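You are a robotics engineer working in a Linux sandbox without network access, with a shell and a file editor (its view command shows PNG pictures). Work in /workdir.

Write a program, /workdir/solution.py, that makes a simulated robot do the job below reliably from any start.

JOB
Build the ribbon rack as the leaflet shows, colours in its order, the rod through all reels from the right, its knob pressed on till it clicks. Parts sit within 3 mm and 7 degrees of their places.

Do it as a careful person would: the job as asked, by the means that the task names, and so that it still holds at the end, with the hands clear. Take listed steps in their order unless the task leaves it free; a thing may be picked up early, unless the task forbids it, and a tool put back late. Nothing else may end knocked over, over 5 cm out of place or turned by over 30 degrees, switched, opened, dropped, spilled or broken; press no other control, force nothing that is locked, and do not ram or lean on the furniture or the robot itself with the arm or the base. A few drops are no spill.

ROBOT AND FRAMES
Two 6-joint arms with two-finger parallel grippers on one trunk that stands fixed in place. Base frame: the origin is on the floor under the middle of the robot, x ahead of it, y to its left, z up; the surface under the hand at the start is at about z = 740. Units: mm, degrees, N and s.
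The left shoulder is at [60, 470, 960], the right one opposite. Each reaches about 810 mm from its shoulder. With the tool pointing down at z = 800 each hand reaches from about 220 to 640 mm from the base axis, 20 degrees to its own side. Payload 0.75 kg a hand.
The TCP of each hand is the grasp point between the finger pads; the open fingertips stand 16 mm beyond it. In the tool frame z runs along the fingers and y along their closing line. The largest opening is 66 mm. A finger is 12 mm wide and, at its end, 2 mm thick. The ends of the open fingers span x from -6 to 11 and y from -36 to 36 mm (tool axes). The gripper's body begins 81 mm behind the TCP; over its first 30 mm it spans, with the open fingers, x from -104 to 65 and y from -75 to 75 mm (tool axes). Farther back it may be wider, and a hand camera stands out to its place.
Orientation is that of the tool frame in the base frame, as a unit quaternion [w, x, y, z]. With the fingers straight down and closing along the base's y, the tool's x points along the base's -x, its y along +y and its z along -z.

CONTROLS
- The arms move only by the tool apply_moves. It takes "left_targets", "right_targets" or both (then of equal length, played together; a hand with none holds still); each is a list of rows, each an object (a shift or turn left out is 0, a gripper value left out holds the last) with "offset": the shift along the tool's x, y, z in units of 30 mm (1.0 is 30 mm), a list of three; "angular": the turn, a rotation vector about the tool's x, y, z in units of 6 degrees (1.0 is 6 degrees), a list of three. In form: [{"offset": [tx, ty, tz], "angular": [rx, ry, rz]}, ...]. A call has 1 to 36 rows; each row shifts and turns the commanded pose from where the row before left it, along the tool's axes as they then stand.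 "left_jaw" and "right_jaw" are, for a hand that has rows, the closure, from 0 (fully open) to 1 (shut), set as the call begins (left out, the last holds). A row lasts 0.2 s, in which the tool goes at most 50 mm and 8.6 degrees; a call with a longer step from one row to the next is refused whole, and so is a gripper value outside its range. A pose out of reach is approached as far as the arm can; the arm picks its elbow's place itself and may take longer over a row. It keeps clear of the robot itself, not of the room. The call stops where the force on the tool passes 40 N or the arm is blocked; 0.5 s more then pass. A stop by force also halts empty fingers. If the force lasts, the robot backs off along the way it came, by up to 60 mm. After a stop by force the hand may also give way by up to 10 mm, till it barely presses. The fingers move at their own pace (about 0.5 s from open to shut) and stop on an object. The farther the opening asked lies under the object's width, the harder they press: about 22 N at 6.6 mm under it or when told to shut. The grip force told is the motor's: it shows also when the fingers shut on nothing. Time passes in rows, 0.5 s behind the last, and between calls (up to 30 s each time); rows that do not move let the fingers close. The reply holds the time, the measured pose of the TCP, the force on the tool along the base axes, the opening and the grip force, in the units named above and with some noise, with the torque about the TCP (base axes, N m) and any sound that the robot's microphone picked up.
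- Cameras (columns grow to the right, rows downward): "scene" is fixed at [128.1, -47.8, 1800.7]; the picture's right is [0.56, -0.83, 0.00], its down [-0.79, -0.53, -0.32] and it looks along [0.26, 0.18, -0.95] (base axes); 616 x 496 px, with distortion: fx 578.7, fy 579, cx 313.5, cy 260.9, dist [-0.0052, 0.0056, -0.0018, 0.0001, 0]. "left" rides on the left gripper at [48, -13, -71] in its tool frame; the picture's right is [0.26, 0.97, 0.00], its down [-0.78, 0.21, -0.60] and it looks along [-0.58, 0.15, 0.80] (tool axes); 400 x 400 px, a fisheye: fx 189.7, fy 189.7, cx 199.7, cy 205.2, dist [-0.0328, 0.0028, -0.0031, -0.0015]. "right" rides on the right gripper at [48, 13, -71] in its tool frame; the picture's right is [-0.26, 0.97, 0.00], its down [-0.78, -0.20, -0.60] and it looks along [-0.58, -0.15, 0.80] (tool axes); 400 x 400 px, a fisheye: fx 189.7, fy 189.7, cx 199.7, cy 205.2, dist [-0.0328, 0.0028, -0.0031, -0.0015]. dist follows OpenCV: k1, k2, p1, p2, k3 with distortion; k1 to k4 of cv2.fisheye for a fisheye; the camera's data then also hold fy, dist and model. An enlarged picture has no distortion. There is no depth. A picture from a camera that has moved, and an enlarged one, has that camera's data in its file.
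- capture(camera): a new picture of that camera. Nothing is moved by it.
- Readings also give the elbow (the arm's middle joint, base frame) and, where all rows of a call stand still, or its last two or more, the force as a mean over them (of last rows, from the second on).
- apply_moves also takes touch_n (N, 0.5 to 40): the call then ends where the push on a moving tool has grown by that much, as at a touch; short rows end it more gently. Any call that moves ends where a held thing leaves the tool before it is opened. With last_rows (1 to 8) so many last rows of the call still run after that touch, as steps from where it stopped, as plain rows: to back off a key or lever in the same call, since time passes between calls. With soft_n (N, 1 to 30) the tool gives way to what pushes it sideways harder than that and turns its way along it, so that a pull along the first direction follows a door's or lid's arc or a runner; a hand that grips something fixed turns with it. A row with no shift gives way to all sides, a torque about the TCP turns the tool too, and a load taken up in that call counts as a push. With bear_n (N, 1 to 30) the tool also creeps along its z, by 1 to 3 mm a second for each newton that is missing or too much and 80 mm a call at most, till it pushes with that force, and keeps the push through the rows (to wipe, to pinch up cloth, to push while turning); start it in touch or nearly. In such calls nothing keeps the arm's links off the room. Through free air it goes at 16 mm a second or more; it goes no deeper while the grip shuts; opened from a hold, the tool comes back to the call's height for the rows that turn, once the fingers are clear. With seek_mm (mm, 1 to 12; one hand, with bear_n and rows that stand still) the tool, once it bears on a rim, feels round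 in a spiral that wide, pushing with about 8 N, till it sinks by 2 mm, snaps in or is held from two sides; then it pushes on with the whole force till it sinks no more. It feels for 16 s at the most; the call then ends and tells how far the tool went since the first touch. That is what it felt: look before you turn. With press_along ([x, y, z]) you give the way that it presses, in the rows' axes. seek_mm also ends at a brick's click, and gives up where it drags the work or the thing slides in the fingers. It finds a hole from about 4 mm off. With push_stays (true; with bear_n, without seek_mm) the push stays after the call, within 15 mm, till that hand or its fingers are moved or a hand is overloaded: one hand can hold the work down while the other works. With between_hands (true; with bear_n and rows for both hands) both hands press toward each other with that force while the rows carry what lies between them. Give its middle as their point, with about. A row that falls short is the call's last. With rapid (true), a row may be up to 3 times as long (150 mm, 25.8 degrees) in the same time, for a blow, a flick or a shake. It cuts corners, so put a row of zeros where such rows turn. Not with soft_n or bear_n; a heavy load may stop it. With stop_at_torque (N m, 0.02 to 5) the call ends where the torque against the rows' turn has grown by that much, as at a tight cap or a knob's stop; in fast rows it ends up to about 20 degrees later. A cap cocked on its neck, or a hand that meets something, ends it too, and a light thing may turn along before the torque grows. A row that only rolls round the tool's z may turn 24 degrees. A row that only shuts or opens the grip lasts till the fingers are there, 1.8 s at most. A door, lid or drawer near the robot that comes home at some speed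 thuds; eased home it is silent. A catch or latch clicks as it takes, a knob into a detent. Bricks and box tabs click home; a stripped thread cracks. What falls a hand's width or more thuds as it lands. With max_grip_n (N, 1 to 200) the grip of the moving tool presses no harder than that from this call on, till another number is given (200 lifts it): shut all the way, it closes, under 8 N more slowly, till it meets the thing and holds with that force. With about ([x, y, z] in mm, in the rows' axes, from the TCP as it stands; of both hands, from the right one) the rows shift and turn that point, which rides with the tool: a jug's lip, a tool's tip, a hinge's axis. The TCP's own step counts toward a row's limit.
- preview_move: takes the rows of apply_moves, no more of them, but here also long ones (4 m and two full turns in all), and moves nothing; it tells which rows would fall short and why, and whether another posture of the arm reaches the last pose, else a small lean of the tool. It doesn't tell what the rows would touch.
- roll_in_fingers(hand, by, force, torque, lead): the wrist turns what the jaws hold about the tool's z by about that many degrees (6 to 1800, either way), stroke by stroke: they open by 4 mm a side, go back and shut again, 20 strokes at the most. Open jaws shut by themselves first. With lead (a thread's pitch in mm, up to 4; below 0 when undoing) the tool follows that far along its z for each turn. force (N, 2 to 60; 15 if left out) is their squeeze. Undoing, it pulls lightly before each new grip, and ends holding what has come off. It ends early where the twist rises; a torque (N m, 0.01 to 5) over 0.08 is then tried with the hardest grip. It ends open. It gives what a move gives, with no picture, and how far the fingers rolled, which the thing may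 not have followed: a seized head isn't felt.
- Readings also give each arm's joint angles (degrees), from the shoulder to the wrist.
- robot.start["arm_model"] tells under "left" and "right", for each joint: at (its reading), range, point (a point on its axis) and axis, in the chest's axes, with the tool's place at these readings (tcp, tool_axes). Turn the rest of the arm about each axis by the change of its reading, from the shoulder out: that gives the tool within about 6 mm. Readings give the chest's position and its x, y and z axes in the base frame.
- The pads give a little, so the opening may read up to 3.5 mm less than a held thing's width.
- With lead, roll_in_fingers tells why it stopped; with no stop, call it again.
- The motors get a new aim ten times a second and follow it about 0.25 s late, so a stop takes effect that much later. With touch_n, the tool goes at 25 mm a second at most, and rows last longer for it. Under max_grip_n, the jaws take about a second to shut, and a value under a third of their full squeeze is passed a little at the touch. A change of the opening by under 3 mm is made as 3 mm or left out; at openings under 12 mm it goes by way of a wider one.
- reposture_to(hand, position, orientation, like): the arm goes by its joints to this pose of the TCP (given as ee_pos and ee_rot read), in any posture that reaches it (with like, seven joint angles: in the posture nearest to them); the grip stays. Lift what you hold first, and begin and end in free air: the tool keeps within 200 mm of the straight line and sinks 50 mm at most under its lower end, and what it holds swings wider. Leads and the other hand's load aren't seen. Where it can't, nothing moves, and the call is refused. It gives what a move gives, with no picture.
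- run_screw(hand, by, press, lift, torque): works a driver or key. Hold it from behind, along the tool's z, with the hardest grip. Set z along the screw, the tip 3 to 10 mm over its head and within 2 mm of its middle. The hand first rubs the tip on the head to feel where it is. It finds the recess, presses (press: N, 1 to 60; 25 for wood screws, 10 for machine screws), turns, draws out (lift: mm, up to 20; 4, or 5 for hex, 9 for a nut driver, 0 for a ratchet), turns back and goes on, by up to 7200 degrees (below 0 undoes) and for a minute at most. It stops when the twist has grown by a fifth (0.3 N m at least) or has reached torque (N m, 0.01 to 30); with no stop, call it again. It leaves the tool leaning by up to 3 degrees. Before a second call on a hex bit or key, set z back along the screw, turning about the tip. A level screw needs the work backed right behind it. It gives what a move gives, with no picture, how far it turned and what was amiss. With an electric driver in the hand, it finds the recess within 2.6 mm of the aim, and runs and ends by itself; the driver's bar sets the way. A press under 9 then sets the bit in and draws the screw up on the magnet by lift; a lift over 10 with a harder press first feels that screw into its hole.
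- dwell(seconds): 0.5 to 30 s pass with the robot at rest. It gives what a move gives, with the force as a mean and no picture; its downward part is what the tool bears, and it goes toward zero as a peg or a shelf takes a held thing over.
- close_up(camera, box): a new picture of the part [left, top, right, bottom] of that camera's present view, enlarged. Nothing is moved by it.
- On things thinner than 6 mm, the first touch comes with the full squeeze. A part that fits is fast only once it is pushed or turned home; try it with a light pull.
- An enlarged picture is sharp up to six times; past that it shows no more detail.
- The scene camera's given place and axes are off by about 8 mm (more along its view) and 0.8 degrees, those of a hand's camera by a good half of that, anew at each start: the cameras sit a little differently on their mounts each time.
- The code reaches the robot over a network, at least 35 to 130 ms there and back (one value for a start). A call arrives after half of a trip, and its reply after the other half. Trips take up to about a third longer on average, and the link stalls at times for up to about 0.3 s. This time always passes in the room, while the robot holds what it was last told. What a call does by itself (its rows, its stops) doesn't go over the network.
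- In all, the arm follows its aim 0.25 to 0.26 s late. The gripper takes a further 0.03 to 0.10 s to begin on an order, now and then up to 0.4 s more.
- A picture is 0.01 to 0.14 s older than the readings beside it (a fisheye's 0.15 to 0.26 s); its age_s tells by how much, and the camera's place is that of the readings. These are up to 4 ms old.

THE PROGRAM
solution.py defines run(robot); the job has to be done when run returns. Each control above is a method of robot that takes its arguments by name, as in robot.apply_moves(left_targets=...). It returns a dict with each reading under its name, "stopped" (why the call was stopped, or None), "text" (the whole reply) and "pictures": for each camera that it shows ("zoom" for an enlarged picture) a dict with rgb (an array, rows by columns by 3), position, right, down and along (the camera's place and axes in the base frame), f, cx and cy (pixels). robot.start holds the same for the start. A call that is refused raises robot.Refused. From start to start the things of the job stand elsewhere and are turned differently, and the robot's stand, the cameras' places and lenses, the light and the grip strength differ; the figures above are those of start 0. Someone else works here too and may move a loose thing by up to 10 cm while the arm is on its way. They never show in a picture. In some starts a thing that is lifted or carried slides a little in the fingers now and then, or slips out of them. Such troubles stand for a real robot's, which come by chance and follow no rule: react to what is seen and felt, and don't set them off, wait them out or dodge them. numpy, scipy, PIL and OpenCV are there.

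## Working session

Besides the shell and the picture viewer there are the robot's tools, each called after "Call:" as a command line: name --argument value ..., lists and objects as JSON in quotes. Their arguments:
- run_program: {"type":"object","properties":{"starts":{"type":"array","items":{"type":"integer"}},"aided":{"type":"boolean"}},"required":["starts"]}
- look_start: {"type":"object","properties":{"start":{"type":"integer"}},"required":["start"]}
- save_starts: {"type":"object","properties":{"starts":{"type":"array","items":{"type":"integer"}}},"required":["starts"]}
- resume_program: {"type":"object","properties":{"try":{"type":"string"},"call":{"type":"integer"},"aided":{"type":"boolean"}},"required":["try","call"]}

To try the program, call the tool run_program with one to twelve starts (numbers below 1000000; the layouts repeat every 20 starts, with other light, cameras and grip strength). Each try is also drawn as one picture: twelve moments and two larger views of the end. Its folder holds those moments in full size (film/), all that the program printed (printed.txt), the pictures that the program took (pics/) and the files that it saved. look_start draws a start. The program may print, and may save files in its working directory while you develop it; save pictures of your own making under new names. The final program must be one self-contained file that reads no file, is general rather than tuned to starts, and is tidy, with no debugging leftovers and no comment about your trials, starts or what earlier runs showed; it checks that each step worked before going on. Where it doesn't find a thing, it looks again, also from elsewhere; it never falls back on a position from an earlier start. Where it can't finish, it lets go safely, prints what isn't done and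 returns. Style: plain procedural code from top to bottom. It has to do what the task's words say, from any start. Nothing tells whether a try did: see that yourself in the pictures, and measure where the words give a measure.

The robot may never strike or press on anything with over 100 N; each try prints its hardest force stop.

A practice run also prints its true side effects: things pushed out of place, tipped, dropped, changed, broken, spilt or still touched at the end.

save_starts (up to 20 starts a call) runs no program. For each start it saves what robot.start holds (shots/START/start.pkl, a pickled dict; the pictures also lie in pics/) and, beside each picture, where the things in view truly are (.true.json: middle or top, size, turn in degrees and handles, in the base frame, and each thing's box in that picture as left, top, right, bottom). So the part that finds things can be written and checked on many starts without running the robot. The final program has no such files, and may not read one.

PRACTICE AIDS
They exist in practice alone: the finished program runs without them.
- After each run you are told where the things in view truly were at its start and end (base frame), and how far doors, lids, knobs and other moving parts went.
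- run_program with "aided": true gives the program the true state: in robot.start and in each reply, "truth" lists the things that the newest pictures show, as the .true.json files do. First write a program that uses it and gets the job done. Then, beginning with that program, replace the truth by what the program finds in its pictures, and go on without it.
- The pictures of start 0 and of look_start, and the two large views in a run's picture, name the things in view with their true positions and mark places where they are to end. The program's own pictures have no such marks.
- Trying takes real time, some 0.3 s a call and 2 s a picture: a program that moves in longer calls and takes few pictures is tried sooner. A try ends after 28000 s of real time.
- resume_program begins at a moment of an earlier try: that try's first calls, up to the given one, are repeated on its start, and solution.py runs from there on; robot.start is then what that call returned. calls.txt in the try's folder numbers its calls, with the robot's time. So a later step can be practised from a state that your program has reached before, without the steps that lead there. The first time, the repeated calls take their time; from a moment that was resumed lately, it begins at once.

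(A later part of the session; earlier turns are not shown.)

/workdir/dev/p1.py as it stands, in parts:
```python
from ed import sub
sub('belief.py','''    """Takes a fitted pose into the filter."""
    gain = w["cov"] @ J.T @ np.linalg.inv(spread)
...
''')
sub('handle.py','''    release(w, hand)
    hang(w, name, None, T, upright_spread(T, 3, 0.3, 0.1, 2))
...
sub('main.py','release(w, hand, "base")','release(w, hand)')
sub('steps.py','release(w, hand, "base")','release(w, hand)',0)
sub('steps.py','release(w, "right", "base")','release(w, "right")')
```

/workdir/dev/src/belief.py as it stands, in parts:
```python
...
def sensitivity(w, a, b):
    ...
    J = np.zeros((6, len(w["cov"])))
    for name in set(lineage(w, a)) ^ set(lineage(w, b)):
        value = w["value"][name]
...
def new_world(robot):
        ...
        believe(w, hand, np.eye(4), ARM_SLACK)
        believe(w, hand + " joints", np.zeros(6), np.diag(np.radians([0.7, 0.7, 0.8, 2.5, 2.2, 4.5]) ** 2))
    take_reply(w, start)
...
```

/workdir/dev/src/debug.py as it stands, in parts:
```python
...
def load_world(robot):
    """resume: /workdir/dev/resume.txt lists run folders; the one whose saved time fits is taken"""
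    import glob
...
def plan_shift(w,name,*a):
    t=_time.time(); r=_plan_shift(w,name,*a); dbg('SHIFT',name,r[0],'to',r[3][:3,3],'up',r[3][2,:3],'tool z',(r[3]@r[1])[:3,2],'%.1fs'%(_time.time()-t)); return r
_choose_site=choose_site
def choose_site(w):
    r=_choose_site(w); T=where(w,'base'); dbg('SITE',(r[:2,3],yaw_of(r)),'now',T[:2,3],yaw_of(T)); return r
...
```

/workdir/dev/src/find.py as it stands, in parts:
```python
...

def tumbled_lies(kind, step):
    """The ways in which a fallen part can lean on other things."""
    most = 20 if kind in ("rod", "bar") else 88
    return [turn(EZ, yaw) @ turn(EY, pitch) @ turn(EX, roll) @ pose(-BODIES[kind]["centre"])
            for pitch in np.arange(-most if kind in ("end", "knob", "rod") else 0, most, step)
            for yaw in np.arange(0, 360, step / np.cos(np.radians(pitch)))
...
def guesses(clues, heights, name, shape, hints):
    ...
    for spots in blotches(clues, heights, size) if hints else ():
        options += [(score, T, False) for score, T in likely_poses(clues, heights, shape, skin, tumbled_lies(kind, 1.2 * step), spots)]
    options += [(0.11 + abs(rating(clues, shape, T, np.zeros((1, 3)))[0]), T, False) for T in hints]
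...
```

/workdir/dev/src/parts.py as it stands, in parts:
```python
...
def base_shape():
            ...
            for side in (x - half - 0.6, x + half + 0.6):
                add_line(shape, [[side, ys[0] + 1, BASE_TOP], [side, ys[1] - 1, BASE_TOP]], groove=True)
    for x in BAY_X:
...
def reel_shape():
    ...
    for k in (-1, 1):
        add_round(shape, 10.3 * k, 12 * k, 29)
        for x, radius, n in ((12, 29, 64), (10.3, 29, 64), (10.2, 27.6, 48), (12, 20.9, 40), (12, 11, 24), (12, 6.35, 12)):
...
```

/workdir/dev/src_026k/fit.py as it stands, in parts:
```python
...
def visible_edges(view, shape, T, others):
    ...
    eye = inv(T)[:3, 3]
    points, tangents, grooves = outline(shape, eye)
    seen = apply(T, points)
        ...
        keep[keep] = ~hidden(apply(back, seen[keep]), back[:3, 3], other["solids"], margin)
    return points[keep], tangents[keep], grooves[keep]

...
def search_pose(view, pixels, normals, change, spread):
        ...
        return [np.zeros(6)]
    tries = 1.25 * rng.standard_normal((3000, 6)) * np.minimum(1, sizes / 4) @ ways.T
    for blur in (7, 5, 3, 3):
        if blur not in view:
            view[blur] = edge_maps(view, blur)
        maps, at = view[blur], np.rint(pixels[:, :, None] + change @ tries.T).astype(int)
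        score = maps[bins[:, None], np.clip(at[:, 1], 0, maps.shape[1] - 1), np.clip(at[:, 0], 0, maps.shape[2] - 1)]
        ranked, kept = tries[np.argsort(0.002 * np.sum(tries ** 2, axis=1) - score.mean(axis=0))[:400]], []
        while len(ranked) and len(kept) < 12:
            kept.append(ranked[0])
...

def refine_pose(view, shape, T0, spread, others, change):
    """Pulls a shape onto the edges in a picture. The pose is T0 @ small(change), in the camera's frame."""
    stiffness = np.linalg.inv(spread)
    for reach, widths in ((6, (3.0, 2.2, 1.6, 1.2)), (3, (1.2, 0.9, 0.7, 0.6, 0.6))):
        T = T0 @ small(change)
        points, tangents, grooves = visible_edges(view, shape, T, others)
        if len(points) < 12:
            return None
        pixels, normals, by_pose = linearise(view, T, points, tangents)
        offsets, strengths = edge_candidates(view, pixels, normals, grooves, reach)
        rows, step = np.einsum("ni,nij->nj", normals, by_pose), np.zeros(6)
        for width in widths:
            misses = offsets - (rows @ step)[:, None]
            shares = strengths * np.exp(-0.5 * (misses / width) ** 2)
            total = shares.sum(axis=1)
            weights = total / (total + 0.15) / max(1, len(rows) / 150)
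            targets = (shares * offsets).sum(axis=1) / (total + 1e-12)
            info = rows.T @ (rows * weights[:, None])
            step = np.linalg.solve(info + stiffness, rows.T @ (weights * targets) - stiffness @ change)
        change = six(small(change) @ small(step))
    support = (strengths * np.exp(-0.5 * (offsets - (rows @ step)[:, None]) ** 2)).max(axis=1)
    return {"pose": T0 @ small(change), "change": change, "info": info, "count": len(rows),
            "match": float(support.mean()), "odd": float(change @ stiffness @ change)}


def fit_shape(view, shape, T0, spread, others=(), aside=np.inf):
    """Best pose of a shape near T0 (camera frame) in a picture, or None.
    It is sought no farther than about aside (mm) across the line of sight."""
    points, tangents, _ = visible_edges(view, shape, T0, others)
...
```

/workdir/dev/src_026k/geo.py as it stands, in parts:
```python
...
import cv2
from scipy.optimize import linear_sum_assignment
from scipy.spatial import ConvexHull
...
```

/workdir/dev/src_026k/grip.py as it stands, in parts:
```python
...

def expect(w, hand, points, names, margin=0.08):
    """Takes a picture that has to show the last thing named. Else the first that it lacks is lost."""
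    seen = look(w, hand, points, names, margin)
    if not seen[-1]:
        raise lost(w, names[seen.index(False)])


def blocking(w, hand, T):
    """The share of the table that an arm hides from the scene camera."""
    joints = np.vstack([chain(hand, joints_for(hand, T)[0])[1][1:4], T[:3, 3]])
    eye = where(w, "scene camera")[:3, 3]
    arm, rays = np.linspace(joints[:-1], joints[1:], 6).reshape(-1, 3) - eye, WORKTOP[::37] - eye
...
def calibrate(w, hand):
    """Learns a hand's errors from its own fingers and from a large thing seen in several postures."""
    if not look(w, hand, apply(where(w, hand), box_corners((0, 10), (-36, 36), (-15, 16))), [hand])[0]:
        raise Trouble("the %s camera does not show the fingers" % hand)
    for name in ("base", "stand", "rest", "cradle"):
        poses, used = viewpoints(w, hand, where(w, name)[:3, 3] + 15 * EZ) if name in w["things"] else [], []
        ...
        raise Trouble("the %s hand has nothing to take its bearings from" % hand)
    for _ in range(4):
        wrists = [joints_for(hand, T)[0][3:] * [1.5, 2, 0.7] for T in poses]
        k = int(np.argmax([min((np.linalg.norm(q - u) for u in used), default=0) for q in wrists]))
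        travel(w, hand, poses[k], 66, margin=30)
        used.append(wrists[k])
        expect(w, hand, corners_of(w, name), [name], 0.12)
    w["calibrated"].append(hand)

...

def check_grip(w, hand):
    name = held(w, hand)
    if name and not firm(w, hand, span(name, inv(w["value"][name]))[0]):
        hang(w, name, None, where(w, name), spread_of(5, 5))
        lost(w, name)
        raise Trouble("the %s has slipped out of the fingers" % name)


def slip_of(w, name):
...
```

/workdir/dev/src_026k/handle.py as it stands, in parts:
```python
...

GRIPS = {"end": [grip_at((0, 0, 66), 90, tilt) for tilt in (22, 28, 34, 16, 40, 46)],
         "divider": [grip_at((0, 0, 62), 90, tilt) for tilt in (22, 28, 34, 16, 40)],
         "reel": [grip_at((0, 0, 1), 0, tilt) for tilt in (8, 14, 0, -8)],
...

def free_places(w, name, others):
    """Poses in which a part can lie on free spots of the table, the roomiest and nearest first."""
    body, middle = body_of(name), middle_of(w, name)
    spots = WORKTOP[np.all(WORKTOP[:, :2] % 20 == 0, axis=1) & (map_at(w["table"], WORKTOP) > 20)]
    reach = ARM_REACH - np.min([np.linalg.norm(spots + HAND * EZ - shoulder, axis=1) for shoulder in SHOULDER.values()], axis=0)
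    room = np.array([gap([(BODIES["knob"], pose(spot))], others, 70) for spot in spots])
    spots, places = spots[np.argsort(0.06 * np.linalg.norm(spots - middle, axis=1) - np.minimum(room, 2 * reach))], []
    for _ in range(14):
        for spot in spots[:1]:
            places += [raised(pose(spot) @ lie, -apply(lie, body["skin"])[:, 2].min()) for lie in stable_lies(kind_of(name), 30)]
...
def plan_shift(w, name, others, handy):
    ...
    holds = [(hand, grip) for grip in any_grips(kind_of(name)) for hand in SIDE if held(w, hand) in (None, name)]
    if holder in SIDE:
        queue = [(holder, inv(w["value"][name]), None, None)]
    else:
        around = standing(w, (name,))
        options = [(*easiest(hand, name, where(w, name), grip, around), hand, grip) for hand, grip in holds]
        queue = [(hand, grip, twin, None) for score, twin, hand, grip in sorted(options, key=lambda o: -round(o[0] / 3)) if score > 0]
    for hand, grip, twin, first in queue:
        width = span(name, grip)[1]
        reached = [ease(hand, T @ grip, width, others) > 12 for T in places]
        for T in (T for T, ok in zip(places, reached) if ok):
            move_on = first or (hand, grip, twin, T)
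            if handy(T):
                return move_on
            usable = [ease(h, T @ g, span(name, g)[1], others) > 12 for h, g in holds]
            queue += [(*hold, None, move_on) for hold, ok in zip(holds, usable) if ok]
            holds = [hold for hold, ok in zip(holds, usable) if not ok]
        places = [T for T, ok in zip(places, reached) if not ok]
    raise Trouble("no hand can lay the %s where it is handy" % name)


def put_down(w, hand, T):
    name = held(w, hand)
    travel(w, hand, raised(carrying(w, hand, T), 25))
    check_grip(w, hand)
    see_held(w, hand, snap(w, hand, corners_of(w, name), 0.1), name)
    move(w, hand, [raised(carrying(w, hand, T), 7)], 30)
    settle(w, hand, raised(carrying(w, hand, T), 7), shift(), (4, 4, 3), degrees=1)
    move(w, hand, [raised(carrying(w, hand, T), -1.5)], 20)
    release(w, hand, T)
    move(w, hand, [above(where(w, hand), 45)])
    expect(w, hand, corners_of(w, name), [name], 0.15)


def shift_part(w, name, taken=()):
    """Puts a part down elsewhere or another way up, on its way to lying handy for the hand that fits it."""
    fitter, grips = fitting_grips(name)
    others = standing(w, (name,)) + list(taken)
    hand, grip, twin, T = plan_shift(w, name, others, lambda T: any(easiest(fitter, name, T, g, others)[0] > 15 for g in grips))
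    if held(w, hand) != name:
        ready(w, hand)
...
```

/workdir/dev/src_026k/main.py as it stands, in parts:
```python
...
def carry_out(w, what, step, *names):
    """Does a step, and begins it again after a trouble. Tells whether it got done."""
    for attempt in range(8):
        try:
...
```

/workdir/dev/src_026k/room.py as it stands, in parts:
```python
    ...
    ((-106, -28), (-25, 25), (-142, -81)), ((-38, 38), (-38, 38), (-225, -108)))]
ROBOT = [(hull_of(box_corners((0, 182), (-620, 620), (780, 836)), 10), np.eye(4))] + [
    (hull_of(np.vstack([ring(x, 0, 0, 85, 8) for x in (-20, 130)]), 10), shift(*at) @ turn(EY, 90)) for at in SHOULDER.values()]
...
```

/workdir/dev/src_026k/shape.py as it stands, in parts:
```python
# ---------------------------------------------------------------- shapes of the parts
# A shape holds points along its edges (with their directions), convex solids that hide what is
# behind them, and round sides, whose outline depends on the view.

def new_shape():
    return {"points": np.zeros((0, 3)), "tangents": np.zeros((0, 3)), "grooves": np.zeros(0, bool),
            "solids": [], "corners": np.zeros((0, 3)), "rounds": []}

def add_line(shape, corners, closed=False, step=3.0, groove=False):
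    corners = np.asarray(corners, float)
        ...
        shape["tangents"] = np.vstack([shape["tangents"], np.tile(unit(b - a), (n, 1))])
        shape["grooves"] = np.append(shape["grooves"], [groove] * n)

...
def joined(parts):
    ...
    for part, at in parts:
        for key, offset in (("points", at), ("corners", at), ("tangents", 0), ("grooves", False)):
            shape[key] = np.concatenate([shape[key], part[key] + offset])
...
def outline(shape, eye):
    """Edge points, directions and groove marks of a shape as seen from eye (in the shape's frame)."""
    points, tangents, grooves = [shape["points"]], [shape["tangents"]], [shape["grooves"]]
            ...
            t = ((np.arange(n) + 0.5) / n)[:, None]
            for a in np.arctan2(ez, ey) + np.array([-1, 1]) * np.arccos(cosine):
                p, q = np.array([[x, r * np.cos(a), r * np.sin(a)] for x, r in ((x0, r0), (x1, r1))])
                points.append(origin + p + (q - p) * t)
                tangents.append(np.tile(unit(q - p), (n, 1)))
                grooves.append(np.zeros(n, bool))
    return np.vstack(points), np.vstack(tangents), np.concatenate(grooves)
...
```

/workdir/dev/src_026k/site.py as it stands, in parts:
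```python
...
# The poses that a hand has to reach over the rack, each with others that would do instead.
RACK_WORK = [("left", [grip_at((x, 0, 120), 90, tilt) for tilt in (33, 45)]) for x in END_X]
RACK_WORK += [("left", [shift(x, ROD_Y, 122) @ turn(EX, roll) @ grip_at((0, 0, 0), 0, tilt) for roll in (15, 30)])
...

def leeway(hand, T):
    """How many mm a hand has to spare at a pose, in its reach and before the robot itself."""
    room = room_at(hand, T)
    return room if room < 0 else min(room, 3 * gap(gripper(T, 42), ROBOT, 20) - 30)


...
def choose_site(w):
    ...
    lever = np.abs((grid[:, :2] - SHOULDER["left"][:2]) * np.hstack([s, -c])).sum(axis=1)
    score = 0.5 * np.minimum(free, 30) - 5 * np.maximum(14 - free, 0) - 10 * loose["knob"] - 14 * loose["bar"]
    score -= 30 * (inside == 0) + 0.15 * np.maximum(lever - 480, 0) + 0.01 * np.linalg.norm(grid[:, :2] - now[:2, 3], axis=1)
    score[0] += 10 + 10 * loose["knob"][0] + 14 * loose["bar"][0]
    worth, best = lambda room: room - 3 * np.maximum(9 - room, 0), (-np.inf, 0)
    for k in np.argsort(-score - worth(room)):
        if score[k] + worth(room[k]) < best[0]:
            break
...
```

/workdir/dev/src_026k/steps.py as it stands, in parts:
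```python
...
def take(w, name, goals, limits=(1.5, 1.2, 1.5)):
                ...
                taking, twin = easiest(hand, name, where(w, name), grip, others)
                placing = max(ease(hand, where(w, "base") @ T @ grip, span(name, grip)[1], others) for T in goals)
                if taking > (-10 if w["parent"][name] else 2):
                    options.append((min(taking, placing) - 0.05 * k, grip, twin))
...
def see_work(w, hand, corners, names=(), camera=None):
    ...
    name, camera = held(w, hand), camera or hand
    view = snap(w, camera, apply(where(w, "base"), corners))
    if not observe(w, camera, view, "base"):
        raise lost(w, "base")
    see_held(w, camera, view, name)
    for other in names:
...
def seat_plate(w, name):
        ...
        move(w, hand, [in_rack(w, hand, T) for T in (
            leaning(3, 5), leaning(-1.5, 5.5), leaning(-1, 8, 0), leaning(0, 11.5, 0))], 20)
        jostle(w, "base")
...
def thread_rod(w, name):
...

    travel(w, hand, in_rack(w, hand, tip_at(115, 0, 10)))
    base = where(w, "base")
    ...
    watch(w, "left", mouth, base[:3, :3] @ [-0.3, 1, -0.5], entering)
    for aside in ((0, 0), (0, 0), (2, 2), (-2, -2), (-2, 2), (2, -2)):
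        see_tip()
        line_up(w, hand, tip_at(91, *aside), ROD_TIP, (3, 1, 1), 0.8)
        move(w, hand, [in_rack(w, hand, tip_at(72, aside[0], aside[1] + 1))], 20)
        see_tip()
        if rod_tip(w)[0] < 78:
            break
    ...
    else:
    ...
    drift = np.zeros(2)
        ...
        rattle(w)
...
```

```bash
cd /workdir/dev; cat > /tmp/e4.py <<'EOF'
import sys; sys.path.insert(0,'/workdir/dev')
from ed import sub
sub('handle.py','''def free_places(w, name, others):
    """Poses in which a part can lie on free spots of the table, the roomiest and nearest first."""
    body, middle = body_of(name), middle_of(w, name)
    spots = WORKTOP[np.all(WORKTOP[:, :2] % 20 == 0, axis=1) & (map_at(w["table"], WORKTOP) > 20)]
    reach = ARM_REACH - np.min([np.linalg.norm(spots + HAND * EZ - shoulder, axis=1) for shoulder in SHOULDER.values()], axis=0)
    room = np.array([gap([(BODIES["knob"], pose(spot))], others, 70) for spot in spots])
    spots, places = spots[np.argsort(0.06 * np.linalg.norm(spots - middle, axis=1) - np.minimum(room, 2 * reach))], []
    for _ in range(14):
''','''def open_spots(w, name, others):
    """Spots of the table, and how good each is for a part: roomy, in easy reach and near."""
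    spots = WORKTOP[np.all(WORKTOP[:, :2] % 20 == 0, axis=1) & (map_at(w["table"], WORKTOP) > 20)]
    reach = ARM_REACH - np.min([np.linalg.norm(spots + HAND * EZ - shoulder, axis=1) for shoulder in SHOULDER.values()], axis=0)
    room = np.array([gap([(BODIES["knob"], pose(spot))], others, 70) for spot in spots])
    return spots, np.minimum(room, np.maximum(2 * reach, 0.4 * reach)) - 0.06 * np.linalg.norm(spots - middle_of(w, name), axis=1)


def free_places(w, name, others):
    """Poses in which a part can lie on the best spots of the table."""
    spots, merits = open_spots(w, name, others)
    body, spots, places = body_of(name), spots[np.argsort(-merits)], []
    for _ in range(14):
''')
sub('handle.py','''    raise Trouble("no hand can lay the %s where it is handy" % name)
''','''    if holder in SIDE:
        raise Trouble("there is no place to put the %s down" % name)
    return None


def plan_drag(w, name, others):
    """A hand, its pose with the closed fingertips on top of a part, and the best free way from there."""
    body, T, middle = body_of(name), where(w, name), middle_of(w, name)
    rates = body["planes"][:, :3] @ T[2, :3]
    top = middle + EZ * np.min(-(body["planes"] @ [*body["centre"], 1])[rates > 0.01] / rates[rates > 0.01])
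    spots, merits = open_spots(w, name, others)
    ways = [(merit + 4 * min(gap([(body, pose(share * way + 4 * EZ) @ T)], others, 0) for share in np.linspace(0.2, 1, 5)), way)
            for way, merit in zip((spots - middle) * [1, 1, 0], merits) if 30 < np.linalg.norm(way) < 160]
    touches = [shift(*top + 5.2 * np.sin(np.radians(tilt)) * EZ) @ tool_turn(yaw, tilt) @ shift(-PINCH[0], 0, -16)
               for tilt in (0, 20, 35, 48, 60) for yaw in range(-180, 180, 20)]
    around = standing(w, (name,))
    touches = [(hand, U) for U in touches for hand in SIDE if not held(w, hand) and ease(hand, U, 0, around) > 12]
    for _, way in sorted(ways, key=lambda option: -option[0]):
        for hand, U in touches:
            if min(ease(hand, pose(share * way) @ U, 0, around) for share in (0.3, 0.6, 1)) > 8:
                return hand, U, way
    raise lost(w, name)


def drag(w, name, others):
    """Draws a part that no hand can grip towards open table. It has to be looked for afterwards."""
    hand, touch, way = plan_drag(w, name, others)
    touch = inv(where(w, name)) @ touch
    ready(w, hand)
    travel(w, hand, above(where(w, name) @ touch, 45), 30)
    expect(w, hand, corners_of(w, name), [name], 0.2)
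    move(w, hand, [raised(where(w, name) @ touch, 12)], 40, 0)
    settle(w, hand, raised(where(w, name) @ touch, 12), shift(), (2, 2, 3), degrees=3)
    pressed, trouble = raised(where(w, name) @ touch, -7), lost(w, name)
    move(w, hand, [pressed, pose(way) @ pressed], 30)
    raise trouble
''')
sub('handle.py','''    """Puts a part down elsewhere or another way up, on its way to lying handy for the hand that fits it."""''','''    """Puts a part down elsewhere or another way up, or drags it, on its way to lying handy for the hand that fits it."""''')
sub('handle.py','''    hand, grip, twin, T = plan_shift(w, name, others, lambda T: any(easiest(fitter, name, T, g, others)[0] > 15 for g in grips))
''','''    plan = plan_shift(w, name, others, lambda T: any(easiest(fitter, name, T, grip, others)[0] > 15 for grip in grips))
    hand, grip, twin, T = plan or drag(w, name, others)
''')
sub('debug.py','''r=_plan_shift(w,name,*a); dbg(''','''r=_plan_shift(w,name,*a)
    if r is None: dbg('SHIFT none','%.1fs'%(_time.time()-t)); return r
    dbg(''')
sub('debug.py','_choose_site=choose_site','''_plan_drag=plan_drag
def plan_drag(w,name,*a):
    t=_time.time(); r=_plan_drag(w,name,*a); dbg('DRAG',name,r[0],r[1][:3,3],'tool z',r[1][:3,2],'way',r[2],'%.1fs'%(_time.time()-t)); return r
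_choose_site=choose_site''')
EOF
python3 /tmp/e4.py; cat > t_drag.py <<'EOF'
from lib import *
import time
g=lib(*'geo shape parts fit belief room move grip find handle site steps'.split()); globals().update(g)
for f,name in (('24_123','divider 0'),('29_155','divider 1'),('25_178','divider 3'),('27_125','divider 0')):
    w=pickle.load(open('/tmp/w_%s.pkl'%f,'rb')); w['table']=np.pad(w['table'],((0,12),(0,0))); t=time.time()
    others=standing(w,(name,))
    try:
        h,U,way=plan_drag(w,name,others); print(f,middle_of(w,name),h,U[:3,3],U[:3,2],way,'%.0fs'%(time.time()-t))
    except Trouble as e: print(f,e)
    t=time.time(); fitter,grips=fitting_grips(name)
    r=plan_shift(w,name,others,lambda T: any(easiest(fitter, name, T, grip, others)[0] > 15 for grip in grips)); print('  plan',r and (r[0],r[3][:3,3],r[3][2,:3]),'%.0fs'%(time.time()-t))
EOF
python3 t_drag.py
```

```text
24_123 [679.    93.89 770.  ] left [672.87 104.51 815.27] [ 0.43 -0.75 -0.5 ] [-119.     66.11   -0.  ] 1s
  plan None 1s
29_155 [595.67 154.5  758.75] left [595.24 156.93 778.66] [ 0.06 -0.34 -0.94] [-135.67   45.5    -0.  ] 1s
  plan None 1s
25_178 [342.06  -7.28 752.67] left [338.86  -7.28 770.84] [-0. -0. -1.] [-42.06  27.28  -0.  ] 1s
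  plan ('right', array([ 300.  , -143.45,  742.  ]), array([-1.,  0.,  0.])) 1s
27_125 [437.91  29.25 756.83] right [436.02  27.67 776.92] [ 0.26  0.22 -0.94] [  22.09 -129.25   -0.  ] 1s
  plan ('right', array([ 478.27, -131.65,  742.  ]), array([-1.,  0.,  0.])) 1s
```

```bash
cd /workdir/dev; cat > /tmp/e5.py <<'EOF'
import sys; sys.path.insert(0,'/workdir/dev')
from ed import sub
# --- marks instead of grooves; growth nuisance
sub('shape.py','''# A shape holds points along its edges (with their directions), convex solids that hide what is
# behind them, and round sides, whose outline depends on the view.
''','''# A shape holds points along its edges (with their directions and sorts), convex solids that hide
# what is behind them, and round sides, whose outline depends on the view.

EDGE, GROOVE, ROUND = range(3)

''')
sub('shape.py','"grooves": np.zeros(0, bool)','"sorts": np.zeros(0, int)')
sub('shape.py','step=3.0, groove=False','step=3.0, sort=EDGE')
sub('shape.py','shape["grooves"] = np.append(shape["grooves"], [groove] * n)','shape["sorts"] = np.append(shape["sorts"], [sort] * n)')
sub('shape.py','("grooves", False)','("sorts", 0)')
sub('shape.py','directions and groove marks','directions and sorts')
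sub('shape.py','''            for a in np.arctan2(ez, ey) + np.array([-1, 1]) * np.arccos(cosine):
''','''            for side in (-1, 1):
                a = np.arctan2(ez, ey) + side * np.arccos(cosine)
''')
sub('shape.py','np.tile(unit(q - p), (n, 1)))\n                grooves.append(np.zeros(n, bool))','np.tile(side * unit(q - p), (n, 1)))\n                sorts.append(np.full(n, ROUND))')
sub('shape.py','grooves','sorts',0)
sub('parts.py','groove=True','sort=GROOVE')
sub('fit.py','''    points, tangents, grooves = outline(shape, eye)''','''    points, tangents, sorts = outline(shape, eye)''')
sub('fit.py','tangents[keep], grooves[keep]','tangents[keep], sorts[keep]')
s=open('/workdir/dev/src/fit.py').read()
a=s.index('def refine_pose('); b=s.index('def fit_shape(')
s=s[:a]+'''def refine_pose(view, shape, T0, spread, others, change):
    """Pulls a shape onto the edges in a picture. The pose is T0 @ small(change), in the camera's frame.
    A seventh number lets round sides look a little thicker or thinner than they are."""
    stiffness = block_diag(np.linalg.inv(spread), 2.0)
    for reach, widths in ((6, (3.0, 2.2, 1.6, 1.2)), (3, (1.2, 0.9, 0.7, 0.6, 0.6))):
        T = T0 @ small(change)
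        points, tangents, sorts = visible_edges(view, shape, T, others)
        if len(points) < 12:
            return None
        pixels, normals, by_pose = linearise(view, T, points, tangents)
        offsets, strengths = edge_candidates(view, pixels, normals, sorts == GROOVE, reach)
        rows, step = np.column_stack([np.einsum("ni,nij->nj", normals, by_pose), sorts == ROUND]), np.zeros(7)
        for width in widths:
            misses = offsets - (rows @ step)[:, None]
            shares = strengths * np.exp(-0.5 * (misses / width) ** 2)
            total = shares.sum(axis=1)
            weights = total / (total + 0.15) / max(1, len(rows) / 150)
            targets = (shares * offsets).sum(axis=1) / (total + 1e-12)
            info = rows.T @ (rows * weights[:, None])
            step = np.linalg.solve(info + stiffness, rows.T @ (weights * targets) - stiffness[:, :6] @ change)
        change = six(small(change) @ small(step[:6]))
    support = (strengths * np.exp(-0.5 * (offsets - (rows @ step)[:, None]) ** 2)).max(axis=1)
    info -= np.outer(info[6], info[6]) / (info + stiffness)[6, 6]
    return {"pose": T0 @ small(change), "change": change, "info": info[:6, :6], "count": len(rows),
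            "match": float(support.mean()), "odd": float(change @ stiffness[:6, :6] @ change + 2 * step[6] ** 2)}


'''+s[b:]
open('/workdir/dev/src/fit.py','w').write(s)
sub('geo.py','from scipy.optimize','from scipy.linalg import block_diag\nfrom scipy.optimize')
# --- search
sub('fit.py','''    tries = 1.25 * rng.standard_normal((3000, 6)) * np.minimum(1, sizes / 4) @ ways.T
''','''    count = int(np.clip(6 * np.maximum(1, 0.3 * sizes).prod(), 3000, 20000))
    tries = 1.25 * rng.standard_normal((count, 6)) * np.minimum(1, sizes / 4) @ ways.T
''')
sub('fit.py','''        maps, at = view[blur], np.rint(pixels[:, :, None] + change @ tries.T).astype(int)
        score = maps[bins[:, None], np.clip(at[:, 1], 0, maps.shape[1] - 1), np.clip(at[:, 0], 0, maps.shape[2] - 1)]
        ranked, kept = tries[np.argsort(0.002 * np.sum(tries ** 2, axis=1) - score.mean(axis=0))[:400]], []
''','''        score = 0
        for pixel, by_try, direction in zip(pixels, change, bins):
            column, row = np.clip(np.rint(pixel + tries @ by_try.T), 0, last).astype(int).T
            score += view[blur][direction][row, column] / len(pixels)
        ranked, kept = tries[np.argsort(0.002 * np.sum(tries ** 2, axis=1) - score)[:400]], []
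''')
sub('fit.py','''    count = int(np.clip(6''','''    last = np.array(view["light"].shape[::-1]) - 1
    count = int(np.clip(6''')
# --- calibration
sub('belief.py','[0.7, 0.7, 0.8, 2.5, 2.2, 4.5]','[0.9, 0.9, 0.9, 3.5, 2.5, 5]')
sub('grip.py','''    if not look(w, hand, apply(where(w, hand), box_corners((0, 10), (-36, 36), (-15, 16))), [hand])[0]:
        raise Trouble("the %s camera does not show the fingers" % hand)
    for name in''','''    for name in''')
sub('grip.py','''    for _ in range(4):
        wrists''','''    fingers = False
    for _ in range(4):
        wrists''')
sub('grip.py','''        expect(w, hand, corners_of(w, name), [name], 0.12)
    w["calibrated"]''','''        tips = apply(where(w, hand), box_corners((0, 10), (-36, 36), (-15, 16)))
        fingers = fingers or observe(w, hand, snap(w, hand, tips, 0.08), hand, 0.62 - 0.06 * len(used))
        expect(w, hand, corners_of(w, name), [name], 0.12)
    if not fingers:
        raise Trouble("the %s camera does not show the fingers" % hand)
    w["calibrated"]''')
# --- insist
sub('grip.py','''def expect(w, hand, points, names, margin=0.08):
    """Takes a picture that has to show the last thing named. Else the first that it lacks is lost."""
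    seen = look(w, hand, points, names, margin)
    if not seen[-1]:
        raise lost(w, names[seen.index(False)])
''','''def expect(w, hand, points, names, margin=0.08):
    """Takes a picture that has to show the last thing named; the first, which bears the others, may have slid.
    Else the first that it lacks is lost."""
    view = snap(w, hand, points, margin)
    for least in (0.35, 0.45):
        seen = [observe(w, hand, view, name, least) for name in names]
        if seen[-1]:
            return view
        jostle(w, names[0], 6, 2)
    raise lost(w, names[seen.index(False)])
''')
sub('steps.py','''    view = snap(w, camera, apply(where(w, "base"), corners))
    if not observe(w, camera, view, "base"):
        raise lost(w, "base")
''','''    view = expect(w, camera, apply(where(w, "base"), corners), ["base"], 0.06)
''')
# --- sight
sub('site.py','''def leeway(hand, T):
    """How many mm a hand has to spare at a pose, in its reach and before the robot itself."""
    room = room_at(hand, T)
    return room if room < 0 else min(room, 3 * gap(gripper(T, 42), ROBOT, 20) - 30)
''','''def leeway(hand, T):
    """How many mm a hand has to spare at a pose: in its reach, and before it or its sight meets the robot itself."""
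    room = room_at(hand, T)
    return room if room < 0 else min(room, 3 * gap(gripper(T, 42), ROBOT, 20) - 30, 15 + gap([(SIGHT, T)], ROBOT, 15))
''')
sub('room.py','ROBOT = [','SIGHT = hull_of(np.vstack([box_corners([48], (-13, 13), [-71]), box_corners((0, 100), (-30, 30), [60])]), 10)\nROBOT = [')
sub('site.py','''[("left", [grip_at((x, 0, 120), 90, tilt) for tilt in (33, 45)]) for x in END_X]''','''[("left", [grip_at((x, 0, z), 90, tilt) for tilt in (33, 45)]) for x in END_X for z in (80, 120)]''')
sub('steps.py','''                placing = max(ease(hand, where(w, "base") @ T @ grip, span(name, grip)[1], others) for T in goals)
''','''                placing = max(min(ease(hand, T, span(name, grip)[1], others), 8 + leeway(hand, T))
                              for T in where(w, "base") @ np.array(goals) @ grip)
''')
# --- plates
sub('steps.py','''    for _ in range(4):
        see_work(w, hand, region)
        move(w, hand, [in_rack(w, hand, leaning(3, -6))], 40)''','''    for push in (1.5, 3.5, 5.5, 2.5):
        see_work(w, hand, region)
        move(w, hand, [in_rack(w, hand, leaning(3, -6))], 40)''')
sub('steps.py','leaning(3, 5), leaning(-1.5, 5.5), leaning(-1, 8, 0), leaning(0, 11.5, 0)','leaning(3, 5), leaning(-push, 5.5), leaning(0.5 - push, 8, 0), leaning(0.75 - push / 2, 11.5, 0)')
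# --- rod
sub('steps.py','''    for aside in ((0, 0), (0, 0), (2, 2), (-2, -2), (-2, 2), (2, -2)):
        see_tip()
        line_up(w, hand, tip_at(91, *aside), ROD_TIP, (3, 1, 1), 0.8)
        move(w, hand, [in_rack(w, hand, tip_at(72, aside[0], aside[1] + 1))], 20)
        see_tip()
        if rod_tip(w)[0] < 78:
            break
''','''    for dy, dz in ((0, 0), (0, -2), (0, 2.5), (2.5, -1), (-2.5, -1), (0, -4)):
        see_tip()
        line_up(w, hand, tip_at(91, dy, dz), ROD_TIP, (3, 1, 1), 0.8)
        if feed(72, dy, dz) and feed(57, 0, min(dz, 0) - 0.5):
            break
''')
sub('steps.py','''    travel(w, hand, in_rack(w, hand, tip_at(115, 0, 10)))''','''    def feed(x, dy, dz):
        move(w, hand, [in_rack(w, hand, tip_at(x, dy, dz))], 20)
        see_tip()
        return rod_tip(w)[0] < x + 6

    travel(w, hand, in_rack(w, hand, tip_at(115, 0, 10)))''')
sub('steps.py','for x in (56, 31, 0, -31, -62, -100):','for x in (31, 0, -31, -62, -100):')
sub('steps.py','''        loosen(w, name, spread_of([1.5, 0.3, 0.3], 0.1))
        see_work(w, hand, box_corners((-110, -30), (-58, 58), (0, 84)), ["end 0"], "left")
        short = (between(w, "base", name) - seat)[0, 3]
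        if short < 1.5:
            return
        draw_rod(w, -0.5 - short)
''','''        check_grip(w, hand)
        loosen(w, name, spread_of([2.5, 0.4, 0.4], 0.2))
        seen = look(w, "left", apply(where(w, "base"), box_corners((-110, -30), (-58, 58), (0, 84))), ["base", "end 0", name])
        short = (between(w, "base", name) - seat)[0, 3] if seen[-1] else 4
        if short < 1.5:
            return
        draw_rod(w, -0.5 - short)
''')
# --- bar
sub('steps.py','''        move(w, hand, [in_rack(w, hand, raised(seat, -1))], 20)
        see_bar()
        if apply(between(w, "base", name), [80 * EX, -80 * EX])[:, 2].max() < seat[2, 3] + 4:
            break
        move(w, hand, [raised(where(w, hand), 25)], 40)
    else:
        raise Trouble("the bar does not go into its notches")
''','''        move(w, hand, [in_rack(w, hand, raised(seat, 2))], 20)
        see_bar()
        if apply(between(w, "base", name), [80 * EX, -80 * EX])[:, 2].max() < seat[2, 3] + 7:
            break
        move(w, hand, [raised(where(w, hand), 25)], 40)
    else:
        raise Trouble("the bar does not go into its notches")
    line_up(w, hand, raised(seat, 0.5), np.zeros(3), (0.6, 3, 1.5), 3)
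''')
sub('main.py','for attempt in range(8)','for attempt in range(10)')
EOF
python3 /tmp/e5.py; grep -n "groove" src/*.py | grep -v "^src/x"; cat t_s3.py; cat smoke.py | head -40
```

```text
src/fit.py:70:def edge_candidates(view, pixels, normals, grooves, reach):
src/fit.py:79:    if grooves.any():
src/fit.py:80:        line, side = at[grooves], 2.0 * normals[grooves][:, None, :]
src/fit.py:82:        response[grooves] = ((left + right) / 2 - middle - 0.25 * np.abs(left - right)) / 2
from t_plan import *
for n in range(20):
    w=world(n); f=lambda k:'%4.0f %4.0f %4.0f'%(*where(w,k)[:2,3],(yaw_of(where(w,k))+180)%180-180 if k!='base' else yaw_of(where(w,k)))
    t=time.time(); s=choose_site(w); t=time.time()-t
    oth=[(body_of(k),where(w,k)) for k in ('stand','cradle','rest','rod')]
    print('%2d'%n,'| base',f('base'),'| site %4.0f %4.0f %4.0f'%(*s[:2,3],yaw_of(s)),'free %.0f'%gap([(BODIES['base'],s)],oth),'room',' '.join('/'.join('%.0f'%leeway(h,s@P) for P in ps) for h,ps in RACK_WORK),'%.1fs'%t)
import pickle,runpy,os
os.makedirs('/tmp/sm',exist_ok=True); os.chdir('/tmp/sm')
class R:
    class Refused(Exception): pass
    start=pickle.load(open('/workdir/shots/0/start.pkl','rb'))
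    def reposture_to(s,**k): return s.start
    def apply_moves(s,**k): return s.start
    def close_up(s,**k): print('smoke ok',flush=True); os._exit(0)
runpy.run_path('/workdir/solution.py')['run'](R())
```

```bash
cd /workdir/dev; python3 - <<'EOF'
from ed import sub
sub('parts.py','add_round(shape, 10.3 * k, 12 * k, 29)','add_round(shape, 11.15 * k - 0.85, 11.15 * k + 0.85, 29)')
EOF
grep -n "table\|WORKTOP" t_plan.py | head; python3 t_s3.py
```

```text
7:    fence=w['patch']; table=((WORKTOP[:, :2] @ fence[:, :2].T + fence[:, 2]).max(axis=1) < 30).reshape(WORKTOP_CELLS).astype(np.uint8)
8:    w["table"] = 5 * cv2.distanceTransform(np.pad(table, 1), cv2.DIST_L2, 3)[1:-1, 1:-1]
 0 | base  445   25  164 | site  450   30 -100 free 30 room 30/30 30/30 30/30 30/30 30/30 30/30 30/30 30/30 30/30 30 30 0.8s
 1 | base  331  -23  168 | site  310  -10  -95 free 30 room 30/17 30/30 30/-7 30/30 30/30 30/30 30/30 30/30 30/30 30 30 0.8s
 2 | base  387  -14   71 | site  390  -10 -105 free 30 room 30/30 30/30 30/30 30/30 30/30 30/30 30/30 30/30 30/30 30 30 0.4s
 3 | base  501   16  -12 | site  450   30 -100 free 28 room 30/30 30/30 30/30 30/30 30/30 30/30 30/30 30/30 30/30 30 30 0.3s
 4 | base  498  -14 -107 | site  470   30 -100 free 30 room 30/30 30/30 26/30 22/30 20/30 30/30 30/30 30/30 30/30 30 24 0.4s
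 5 | base  449  -22  100 | site  420    0 -105 free 30 room 30/30 30/30 30/30 30/30 29/30 30/30 30/30 30/30 30/30 30 30 0.4s
 6 | base  453  -69   70 | site  380   60  -75 free 30 room 30/30 30/30 30/30 30/30 30/30 30/30 30/30 30/21 30/30 30 30 0.5s
 7 | base  457  -72   11 | site  350  -60 -110 free 19 room 30/30 30/30 13/25 9/30 14/30 30/30 30/30 13/30 -2/28 30 30 1.0s
 8 | base  482   -3  -77 | site  450   30 -100 free 30 room 30/30 30/30 30/30 30/30 30/30 30/30 30/30 30/30 30/30 30 30 0.5s
 9 | base  420  -39  121 | site  380  -10 -105 free 30 room 30/30 30/30 30/30 30/30 30/30 30/30 30/30 30/30 30/30 30 30 0.4s
10 | base  488   31 -134 | site  450   30 -100 free 30 room 30/30 30/30 30/30 30/30 30/30 30/30 30/30 30/30 30/30 30 30 0.6s
11 | base  451 -273  -86 | site  340  110 -100 free 3 room 30/30 30/30 30/30 30/30 30/30 30/30 30/30 30/30 20/30 30 25 3.1s
12 | base  510   10  -68 | site  450   30 -100 free 30 room 30/30 30/30 30/30 30/30 30/30 30/30 30/30 30/30 30/30 30 30 0.6s
13 | base  386  114    1 | site  370   90  -85 free 30 room 30/30 30/30 30/30 30/30 30/30 30/30 30/30 30/30 30/30 30 29 0.5s
14 | base  354 -127 -138 | site  380  -20 -105 free 21 room 30/30 30/30 30/30 26/30 30/30 30/30 30/30 30/30 30/30 30 30 0.5s
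15 | base  483   27  -72 | site  450   30 -100 free 30 room 30/30 30/30 30/30 30/30 30/30 30/30 30/30 30/30 30/30 30 30 0.4s
16 | base  495  -59 -111 | site  350    0  -95 free 27 room 30/30 30/30 30/30 30/30 30/30 30/30 30/30 30/30 30/30 30 30 0.6s
17 | base  515   30  -95 | site  420   40  -95 free 30 room 30/30 30/30 30/30 30/30 30/30 30/30 30/30 30/30 30/30 30 30 0.4s
18 | base  569  -10  -62 | site  490   30  -95 free 27 room 30/30 30/30 -1/17 0/23 4/30 30/30 30/30 30/18 30/30 30 10 0.4s
19 | base  456  -60 -102 | site  400  -10 -105 free 30 room 30/30 30/30 30/30 29/30 30/30 30/30 30/30 30/30 30/30 30 30 0.4s
```

```bash
cd /workdir/dev; cat t_plan.py | head -30; python3 - <<'EOF'
from t_plan import *
w=world(11); im=np.full((1100,1100,3),255,np.uint8)
def P(p): return (int(550-p[1]),int(850-p[0]))
def draw(b,T,c,n=''):
    pts=apply(T,b['skin']); h=cv2.convexHull(np.array([P(p) for p in pts])); cv2.polylines(im,[h],True,c,2); cv2.putText(im,n,P(apply(T,b['centre'])),0,.5,c,1)
for n in ('base','stand','cradle','rest','rod','bar','knob','leaflet'): draw(body_of(n),where(w,n),(0,0,0),n); print(n,where(w,n)[:3,3],yaw_of(where(w,n)))
draw(*ROBOT[0],(128,128,128)); draw(BODIES['base'],choose_site(w),(0,0,255),'site'); draw(BODIES['base'],flat_pose(270,-110,-115),(255,0,0),'old')
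for h in SIDE: cv2.circle(im,P(SHOULDER[h]),600,(0,200,0),1)
cv2.imwrite('v.png',im[100:800])
EOF
```

```text
from lib import *
import time, layouts
g=lib('geo','shape','parts','fit','belief','room','move','grip','find','handle','site','steps','main','truth'); globals().update({k:v for k,v in g.items() if not k.startswith('__')})
def world(n):
    class R: start=pickle.load(open(f'/workdir/shots/{n}/start.pkl','rb'))
    w=new_world(R); init_truth(w,layouts.things(n))
    fence=w['patch']; table=((WORKTOP[:, :2] @ fence[:, :2].T + fence[:, 2]).max(axis=1) < 30).reshape(WORKTOP_CELLS).astype(np.uint8)
    w["table"] = 5 * cv2.distanceTransform(np.pad(table, 1), cv2.DIST_L2, 3)[1:-1, 1:-1]
    return w
def lay(w,name,lie,x,y,yaw):
    L=turn(EZ,yaw)@lie; T=shift(x,y,TABLE-apply(L,body_of(name)['skin'])[:,2].min())@L; hang(w,name,None,T,spread_of(1,1))
if __name__=='__main__':
    w=world(int(sys.argv[1]))
    t=time.time(); s=choose_site(w); print('site',None if s is None else (s[:2,3],yaw_of(s)),time.time()-t)
    for name in SEAT:
        hand,grips=fitting_grips(name); t=time.time()
        print(name,[int(easiest(hand,name,where(w,name),gr,standing(w,(name,)))[0]) for gr in grips],'%.1fs'%(time.time()-t))
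    x,y=float(sys.argv[2]),float(sys.argv[3])
    for name in ('divider 1','end 0','reel 2','knob','rod','bar'):
        keep=(w['parent'][name],w['value'][name])
        for lie in STABLE.get(kind_of(name),[shift()]):
          for yaw in (20,130,260):
            lay(w,name,lie,x,y,yaw); hand,grips=fitting_grips(name); out=[]; t=time.time()
            for _ in range(4):
                others=standing(w,(name,))
                if max(easiest(hand,name,where(w,name),gr,others)[0] for gr in grips)>2: out.append('ok'); break
                try: h,gr,tw,T=plan_shift(w,name,others,lambda T: any(easiest(hand,name,T,k,others)[0]>15 for k in grips))
                except Trouble as e: out.append('FAIL'); break
                out.append('%s z%.2f>%.2f %s up%s'%(h[0],(where(w,name)@tw@gr)[2,2],(T@gr)[2,2],T[:2,3].round(),T[2,:3].round().astype(int))); hang(w,name,None,T,spread_of(1,1))
            print(name,lie[2,:3].round().astype(int),yaw,out,'%.1fs'%(time.time()-t))
base [ 451. -273.  740.] -86.0
stand [454.5 120.  740. ] -105.00000000000001
cradle [262. 193. 740.] -100.37584492005105
rest [ 244.64 -403.25  740.  ] -97.0
rod [ 265.88 -476.38  760.  ] -97.0
bar [ 312. -140.  746.] -104.0
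knob [236. -95. 750.] 0.0
leaflet [700.  50. 740.] -90.0
```

View /workdir/dev/v.png

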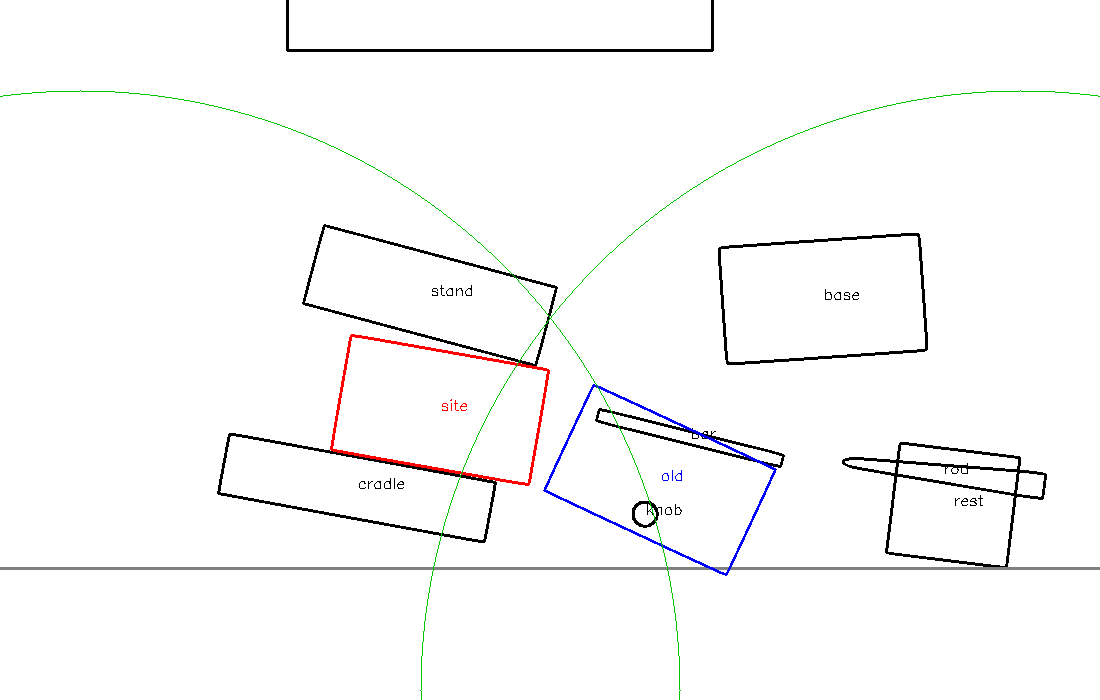

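```bash
cd /workdir/dev; python3 - <<'EOF'
from t_plan import *
w=world(11)
oth=[(body_of(k),where(w,k)) for k in ('stand','cradle','rest','rod')]
res=[]
for x in range(270,380,10):
  for y in range(-110,0,10):
    for yaw in range(-135,-65,5):
        s=flat_pose(x,y,yaw); fr=gap([(BODIES['base'],s)],oth)
        if fr<11: continue
        L=[[leeway(h,s@P) for P in ps] for h,ps in RACK_WORK]
        res.append((min(max(min(a,b) for a,b in zip(l,(28,9))) for l in L),x,y,yaw,fr,L))
res.sort(key=lambda r:-r[0])
for r in res[:12]: print('%.0f %d %d %d free %.0f'%r[:5],' '.join('/'.join('%.0f'%v for v in l) for l in r[5]))
EOF
python3 lg.py 026_start31 60 135 "SITE|PRINT|STEP|WORK|SEAT" | head -40
```

```text
1 270 -60 -100 free 13 1/-41 30/30 1/-58 2/15 30/30 30/30 30/30 9/30 -33/4 30 29
-1 350 -100 -115 free 16 30/30 30/30 -28/-1 -17/7 -18/20 9/30 25/30 3/30 -33/3 30 30
-2 330 -90 -110 free 16 30/30 30/30 -28/-2 -16/6 -10/30 27/30 30/30 7/30 -23/14 30 30
-2 300 -80 -105 free 13 30/25 30/30 -27/-2 -16/6 11/30 30/30 30/30 8/30 -28/8 30 30
-3 320 -80 -115 free 11 30/30 30/30 1/-31 9/30 11/30 30/30 30/30 -6/30 -3/-60 30 30
-4 350 -100 -120 free 14 30/30 30/30 -15/9 -16/21 -15/26 9/30 22/30 -6/30 -4/-45 30 30
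-4 270 -90 -115 free 30 30/-4 30/30 -4/-58 0/5 18/30 30/30 30/30 -20/10 -29/-2 30 15
-4 270 -80 -115 free 18 30/-4 30/30 -4/-58 0/5 28/30 30/30 30/30 -19/10 -27/-2 30 15
-4 270 -70 -100 free 22 1/-41 30/30 -27/-4 -16/4 26/30 30/30 30/30 9/30 -33/4 30 29
-4 360 -100 -115 free 13 30/30 30/30 -28/-4 -20/4 -22/17 5/30 20/30 6/30 -16/9 30 30
-4 330 -90 -125 free 14 30/21 30/29 4/-28 21/30 4/30 26/30 30/30 -15/30 -27/-4 30 30
-4 320 -90 -115 free 19 30/30 30/30 -3/-31 -1/23 2/30 30/30 30/30 -6/30 -4/-60 30 30
62 SITE (([330., 60.]), (-100.0)) now [446.1 -289.6] -86.01699629860647
77 SITE (([270., -110.]), (-115.0)) now [445.8 -289.0] -86.20223374186703
95 SITE (([270., -110.]), (-115.0)) now [446.3 -288.8] -86.16231632199334
106 SITE (([268.44, -111.4]), (-115.18441676057313)) now [268.4 -111.4] -115.18441676057313
106 STEP laying the base
106 SITE (([268.44, -111.4]), (-115.18441676057313)) now [268.4 -111.4] -115.18441676057313
106 STEP setting in the end 1
116 PRINT Trouble while setting in the end 1: the base is not where it was
123 SITE (([270., -110.]), (-115.0)) now [261.5 -110.9] -115.01157380611474
123 STEP setting in the end 1
125 WORK end 1 [1.0 10.2 43.9 4.5 0.6 -0.3]
127 PRINT Trouble while setting in the end 1: the base is not where it was
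134 SITE (([270., -110.]), (-115.0)) now [261.6 -109.8] -115.14274991985816
134 STEP setting in the end 1
```

```bash
cd /workdir/dev; python3 - <<'EOF'
from ed import sub
sub('site.py','for tilt in (33, 45)])','for tilt in (33, 50)])')
sub('site.py','5 * np.maximum(14 - free, 0)','4 * np.maximum(15 - free, 0) - 20 * np.maximum(10 - free, 0)')
sub('handle.py','(22, 28, 34, 16, 40, 46)','(22, 28, 34, 16, 40, 46, 51)')
sub('handle.py','(22, 28, 34, 16, 40)]','(22, 28, 34, 16, 40, 46)]')
EOF
python3 - <<'EOF'
from t_plan import *
rng=np.random.default_rng(0)
for n in (11,11,11,11,11,7,14,18):
    w=world(n)
    d=small(np.r_[rng.normal(0,5,2),0,0,0,0])
    for k in ('base','stand','cradle','rest','bar','knob'): w['value'][k]=d@w['value'][k]
    s=choose_site(w); oth=[(body_of(k),where(w,k)) for k in ('stand','cradle','rest','rod')]
    print('%2d'%n,d[:2,3],'| site %4.0f %4.0f %4.0f'%(*s[:2,3],yaw_of(s)),'free %.0f'%gap([(BODIES['base'],s)],oth),'room',' '.join('/'.join('%.0f'%leeway(h,s@P) for P in ps) for h,ps in RACK_WORK))
EOF
```

```text
11 [ 0.63 -0.66] | site  350 -100 -115 free 16 room 30/30 30/30 -28/3 -17/15 -18/20 9/30 25/30 3/30 -33/3 30 30
11 [3.2  0.52] | site  350 -100 -115 free 18 room 30/30 30/30 -28/3 -17/15 -18/20 9/30 25/30 3/30 -33/3 30 30
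11 [-2.68  1.81] | site  350 -100 -115 free 17 room 30/30 30/30 -28/3 -17/15 -18/20 9/30 25/30 3/30 -33/3 30 30
11 [6.52 4.74] | site  360  -90 -115 free 11 room 30/30 30/30 -27/13 -16/23 -13/26 14/30 28/30 6/30 -16/9 30 30
11 [-3.52 -6.33] | site  330 -110 -115 free 25 room 30/30 30/30 -28/-3 -22/7 -20/18 9/30 25/30 -3/30 -0/-38 30 30
 7 [-3.12  0.21] | site  350  -60 -110 free 19 room 30/30 30/30 13/7 9/30 14/30 30/30 30/30 13/30 -2/28 30 30
14 [-11.63  -1.09] | site  370  -20 -105 free 23 room 30/30 30/30 30/30 30/30 30/30 30/30 30/30 30/30 30/30 30 30
18 [-6.23 -3.66] | site  490   20  -95 free 30 room 30/30 30/30 -27/11 -16/22 -10/30 26/30 30/30 30/23 30/30 30 17
```

```bash
cd /workdir/dev; echo '{"end":0.3,"divider":0.3,"reel":0.2,"rod":0.4,"knob":0.5,"bar":0.4,"most":1,"rows":14,"seed":1,"only":[0,2,3,4,5,9,7,16]}' > inject.json; ./b.sh debug; python3 lint.py; python3 smoke.py; python3 t_ref.py 29:85 22:96
```

```text
shadows run in load_world
unused globals ['_stepwrap', '_truth', 'load_world', 'seat_plate', 'seat_reel', 'z']
smoke ok
29:85 end 0 true [411. 231. 786.]: 0.40/20(10) 0.27/20(42) 0.21/20(61) 0.14/6(47) 0.10/15(60) 138s
22:96 end 0 true [410. 110. 755.]: 0.51/20(45) 0.15/20(70) 0.04/1(249) 0.14/20(32) 0.10/20(64) 132s
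```

```bash
cd /workdir/dev; python3 - <<'EOF'
from ed import sub
sub('find.py','def tumbled_lies(kind, step):','def tumbled_lies(kind):')
sub('find.py','''    most = 20 if kind in ("rod", "bar") else 88
''','''    most, step = (20, 8) if kind in ("rod", "bar") else (81, 18)
''')
sub('find.py','np.arange(-most if kind in ("end", "knob", "rod") else 0, most, step)','np.arange(-most if kind in ("end", "knob", "rod") else 0, most + 1, step)')
sub('find.py','tumbled_lies(kind, 1.2 * step)','tumbled_lies(kind)')
EOF
python3 t_ref.py 22:96 27:125; python3 lg.py 026_start22 96 112 "TRUE|FOUND|GRASP"; python3 mont.py 1 0.7 v.png
```

```text
22:96 end 0 true [410. 110. 755.]: 0.49/20(48) 0.16/20(45) 0.04/1(249) 0.10/20(64) 0.03/1(132) 60s
27:125 divider 0 true [424.  17. 753.]: 0.48/20(19) 0.25/11(61) 0.07/20(121) 0.14/20(67) 0.02/2(112) 21s
104 FOUND end 0 scene [402.5 134.5 746.4] yaw -101.4 up [-0.9 -0.0 0.2]
105 TRUE end 0 (([-6.4, -12.5, -0.1]), [410.0, 110.0, 755.0], -101.0, 77)
105 GRASP left end 0 ease 10.7 z [-0.0 0.4 -0.9] y [-1. -0.0 0.0]
```

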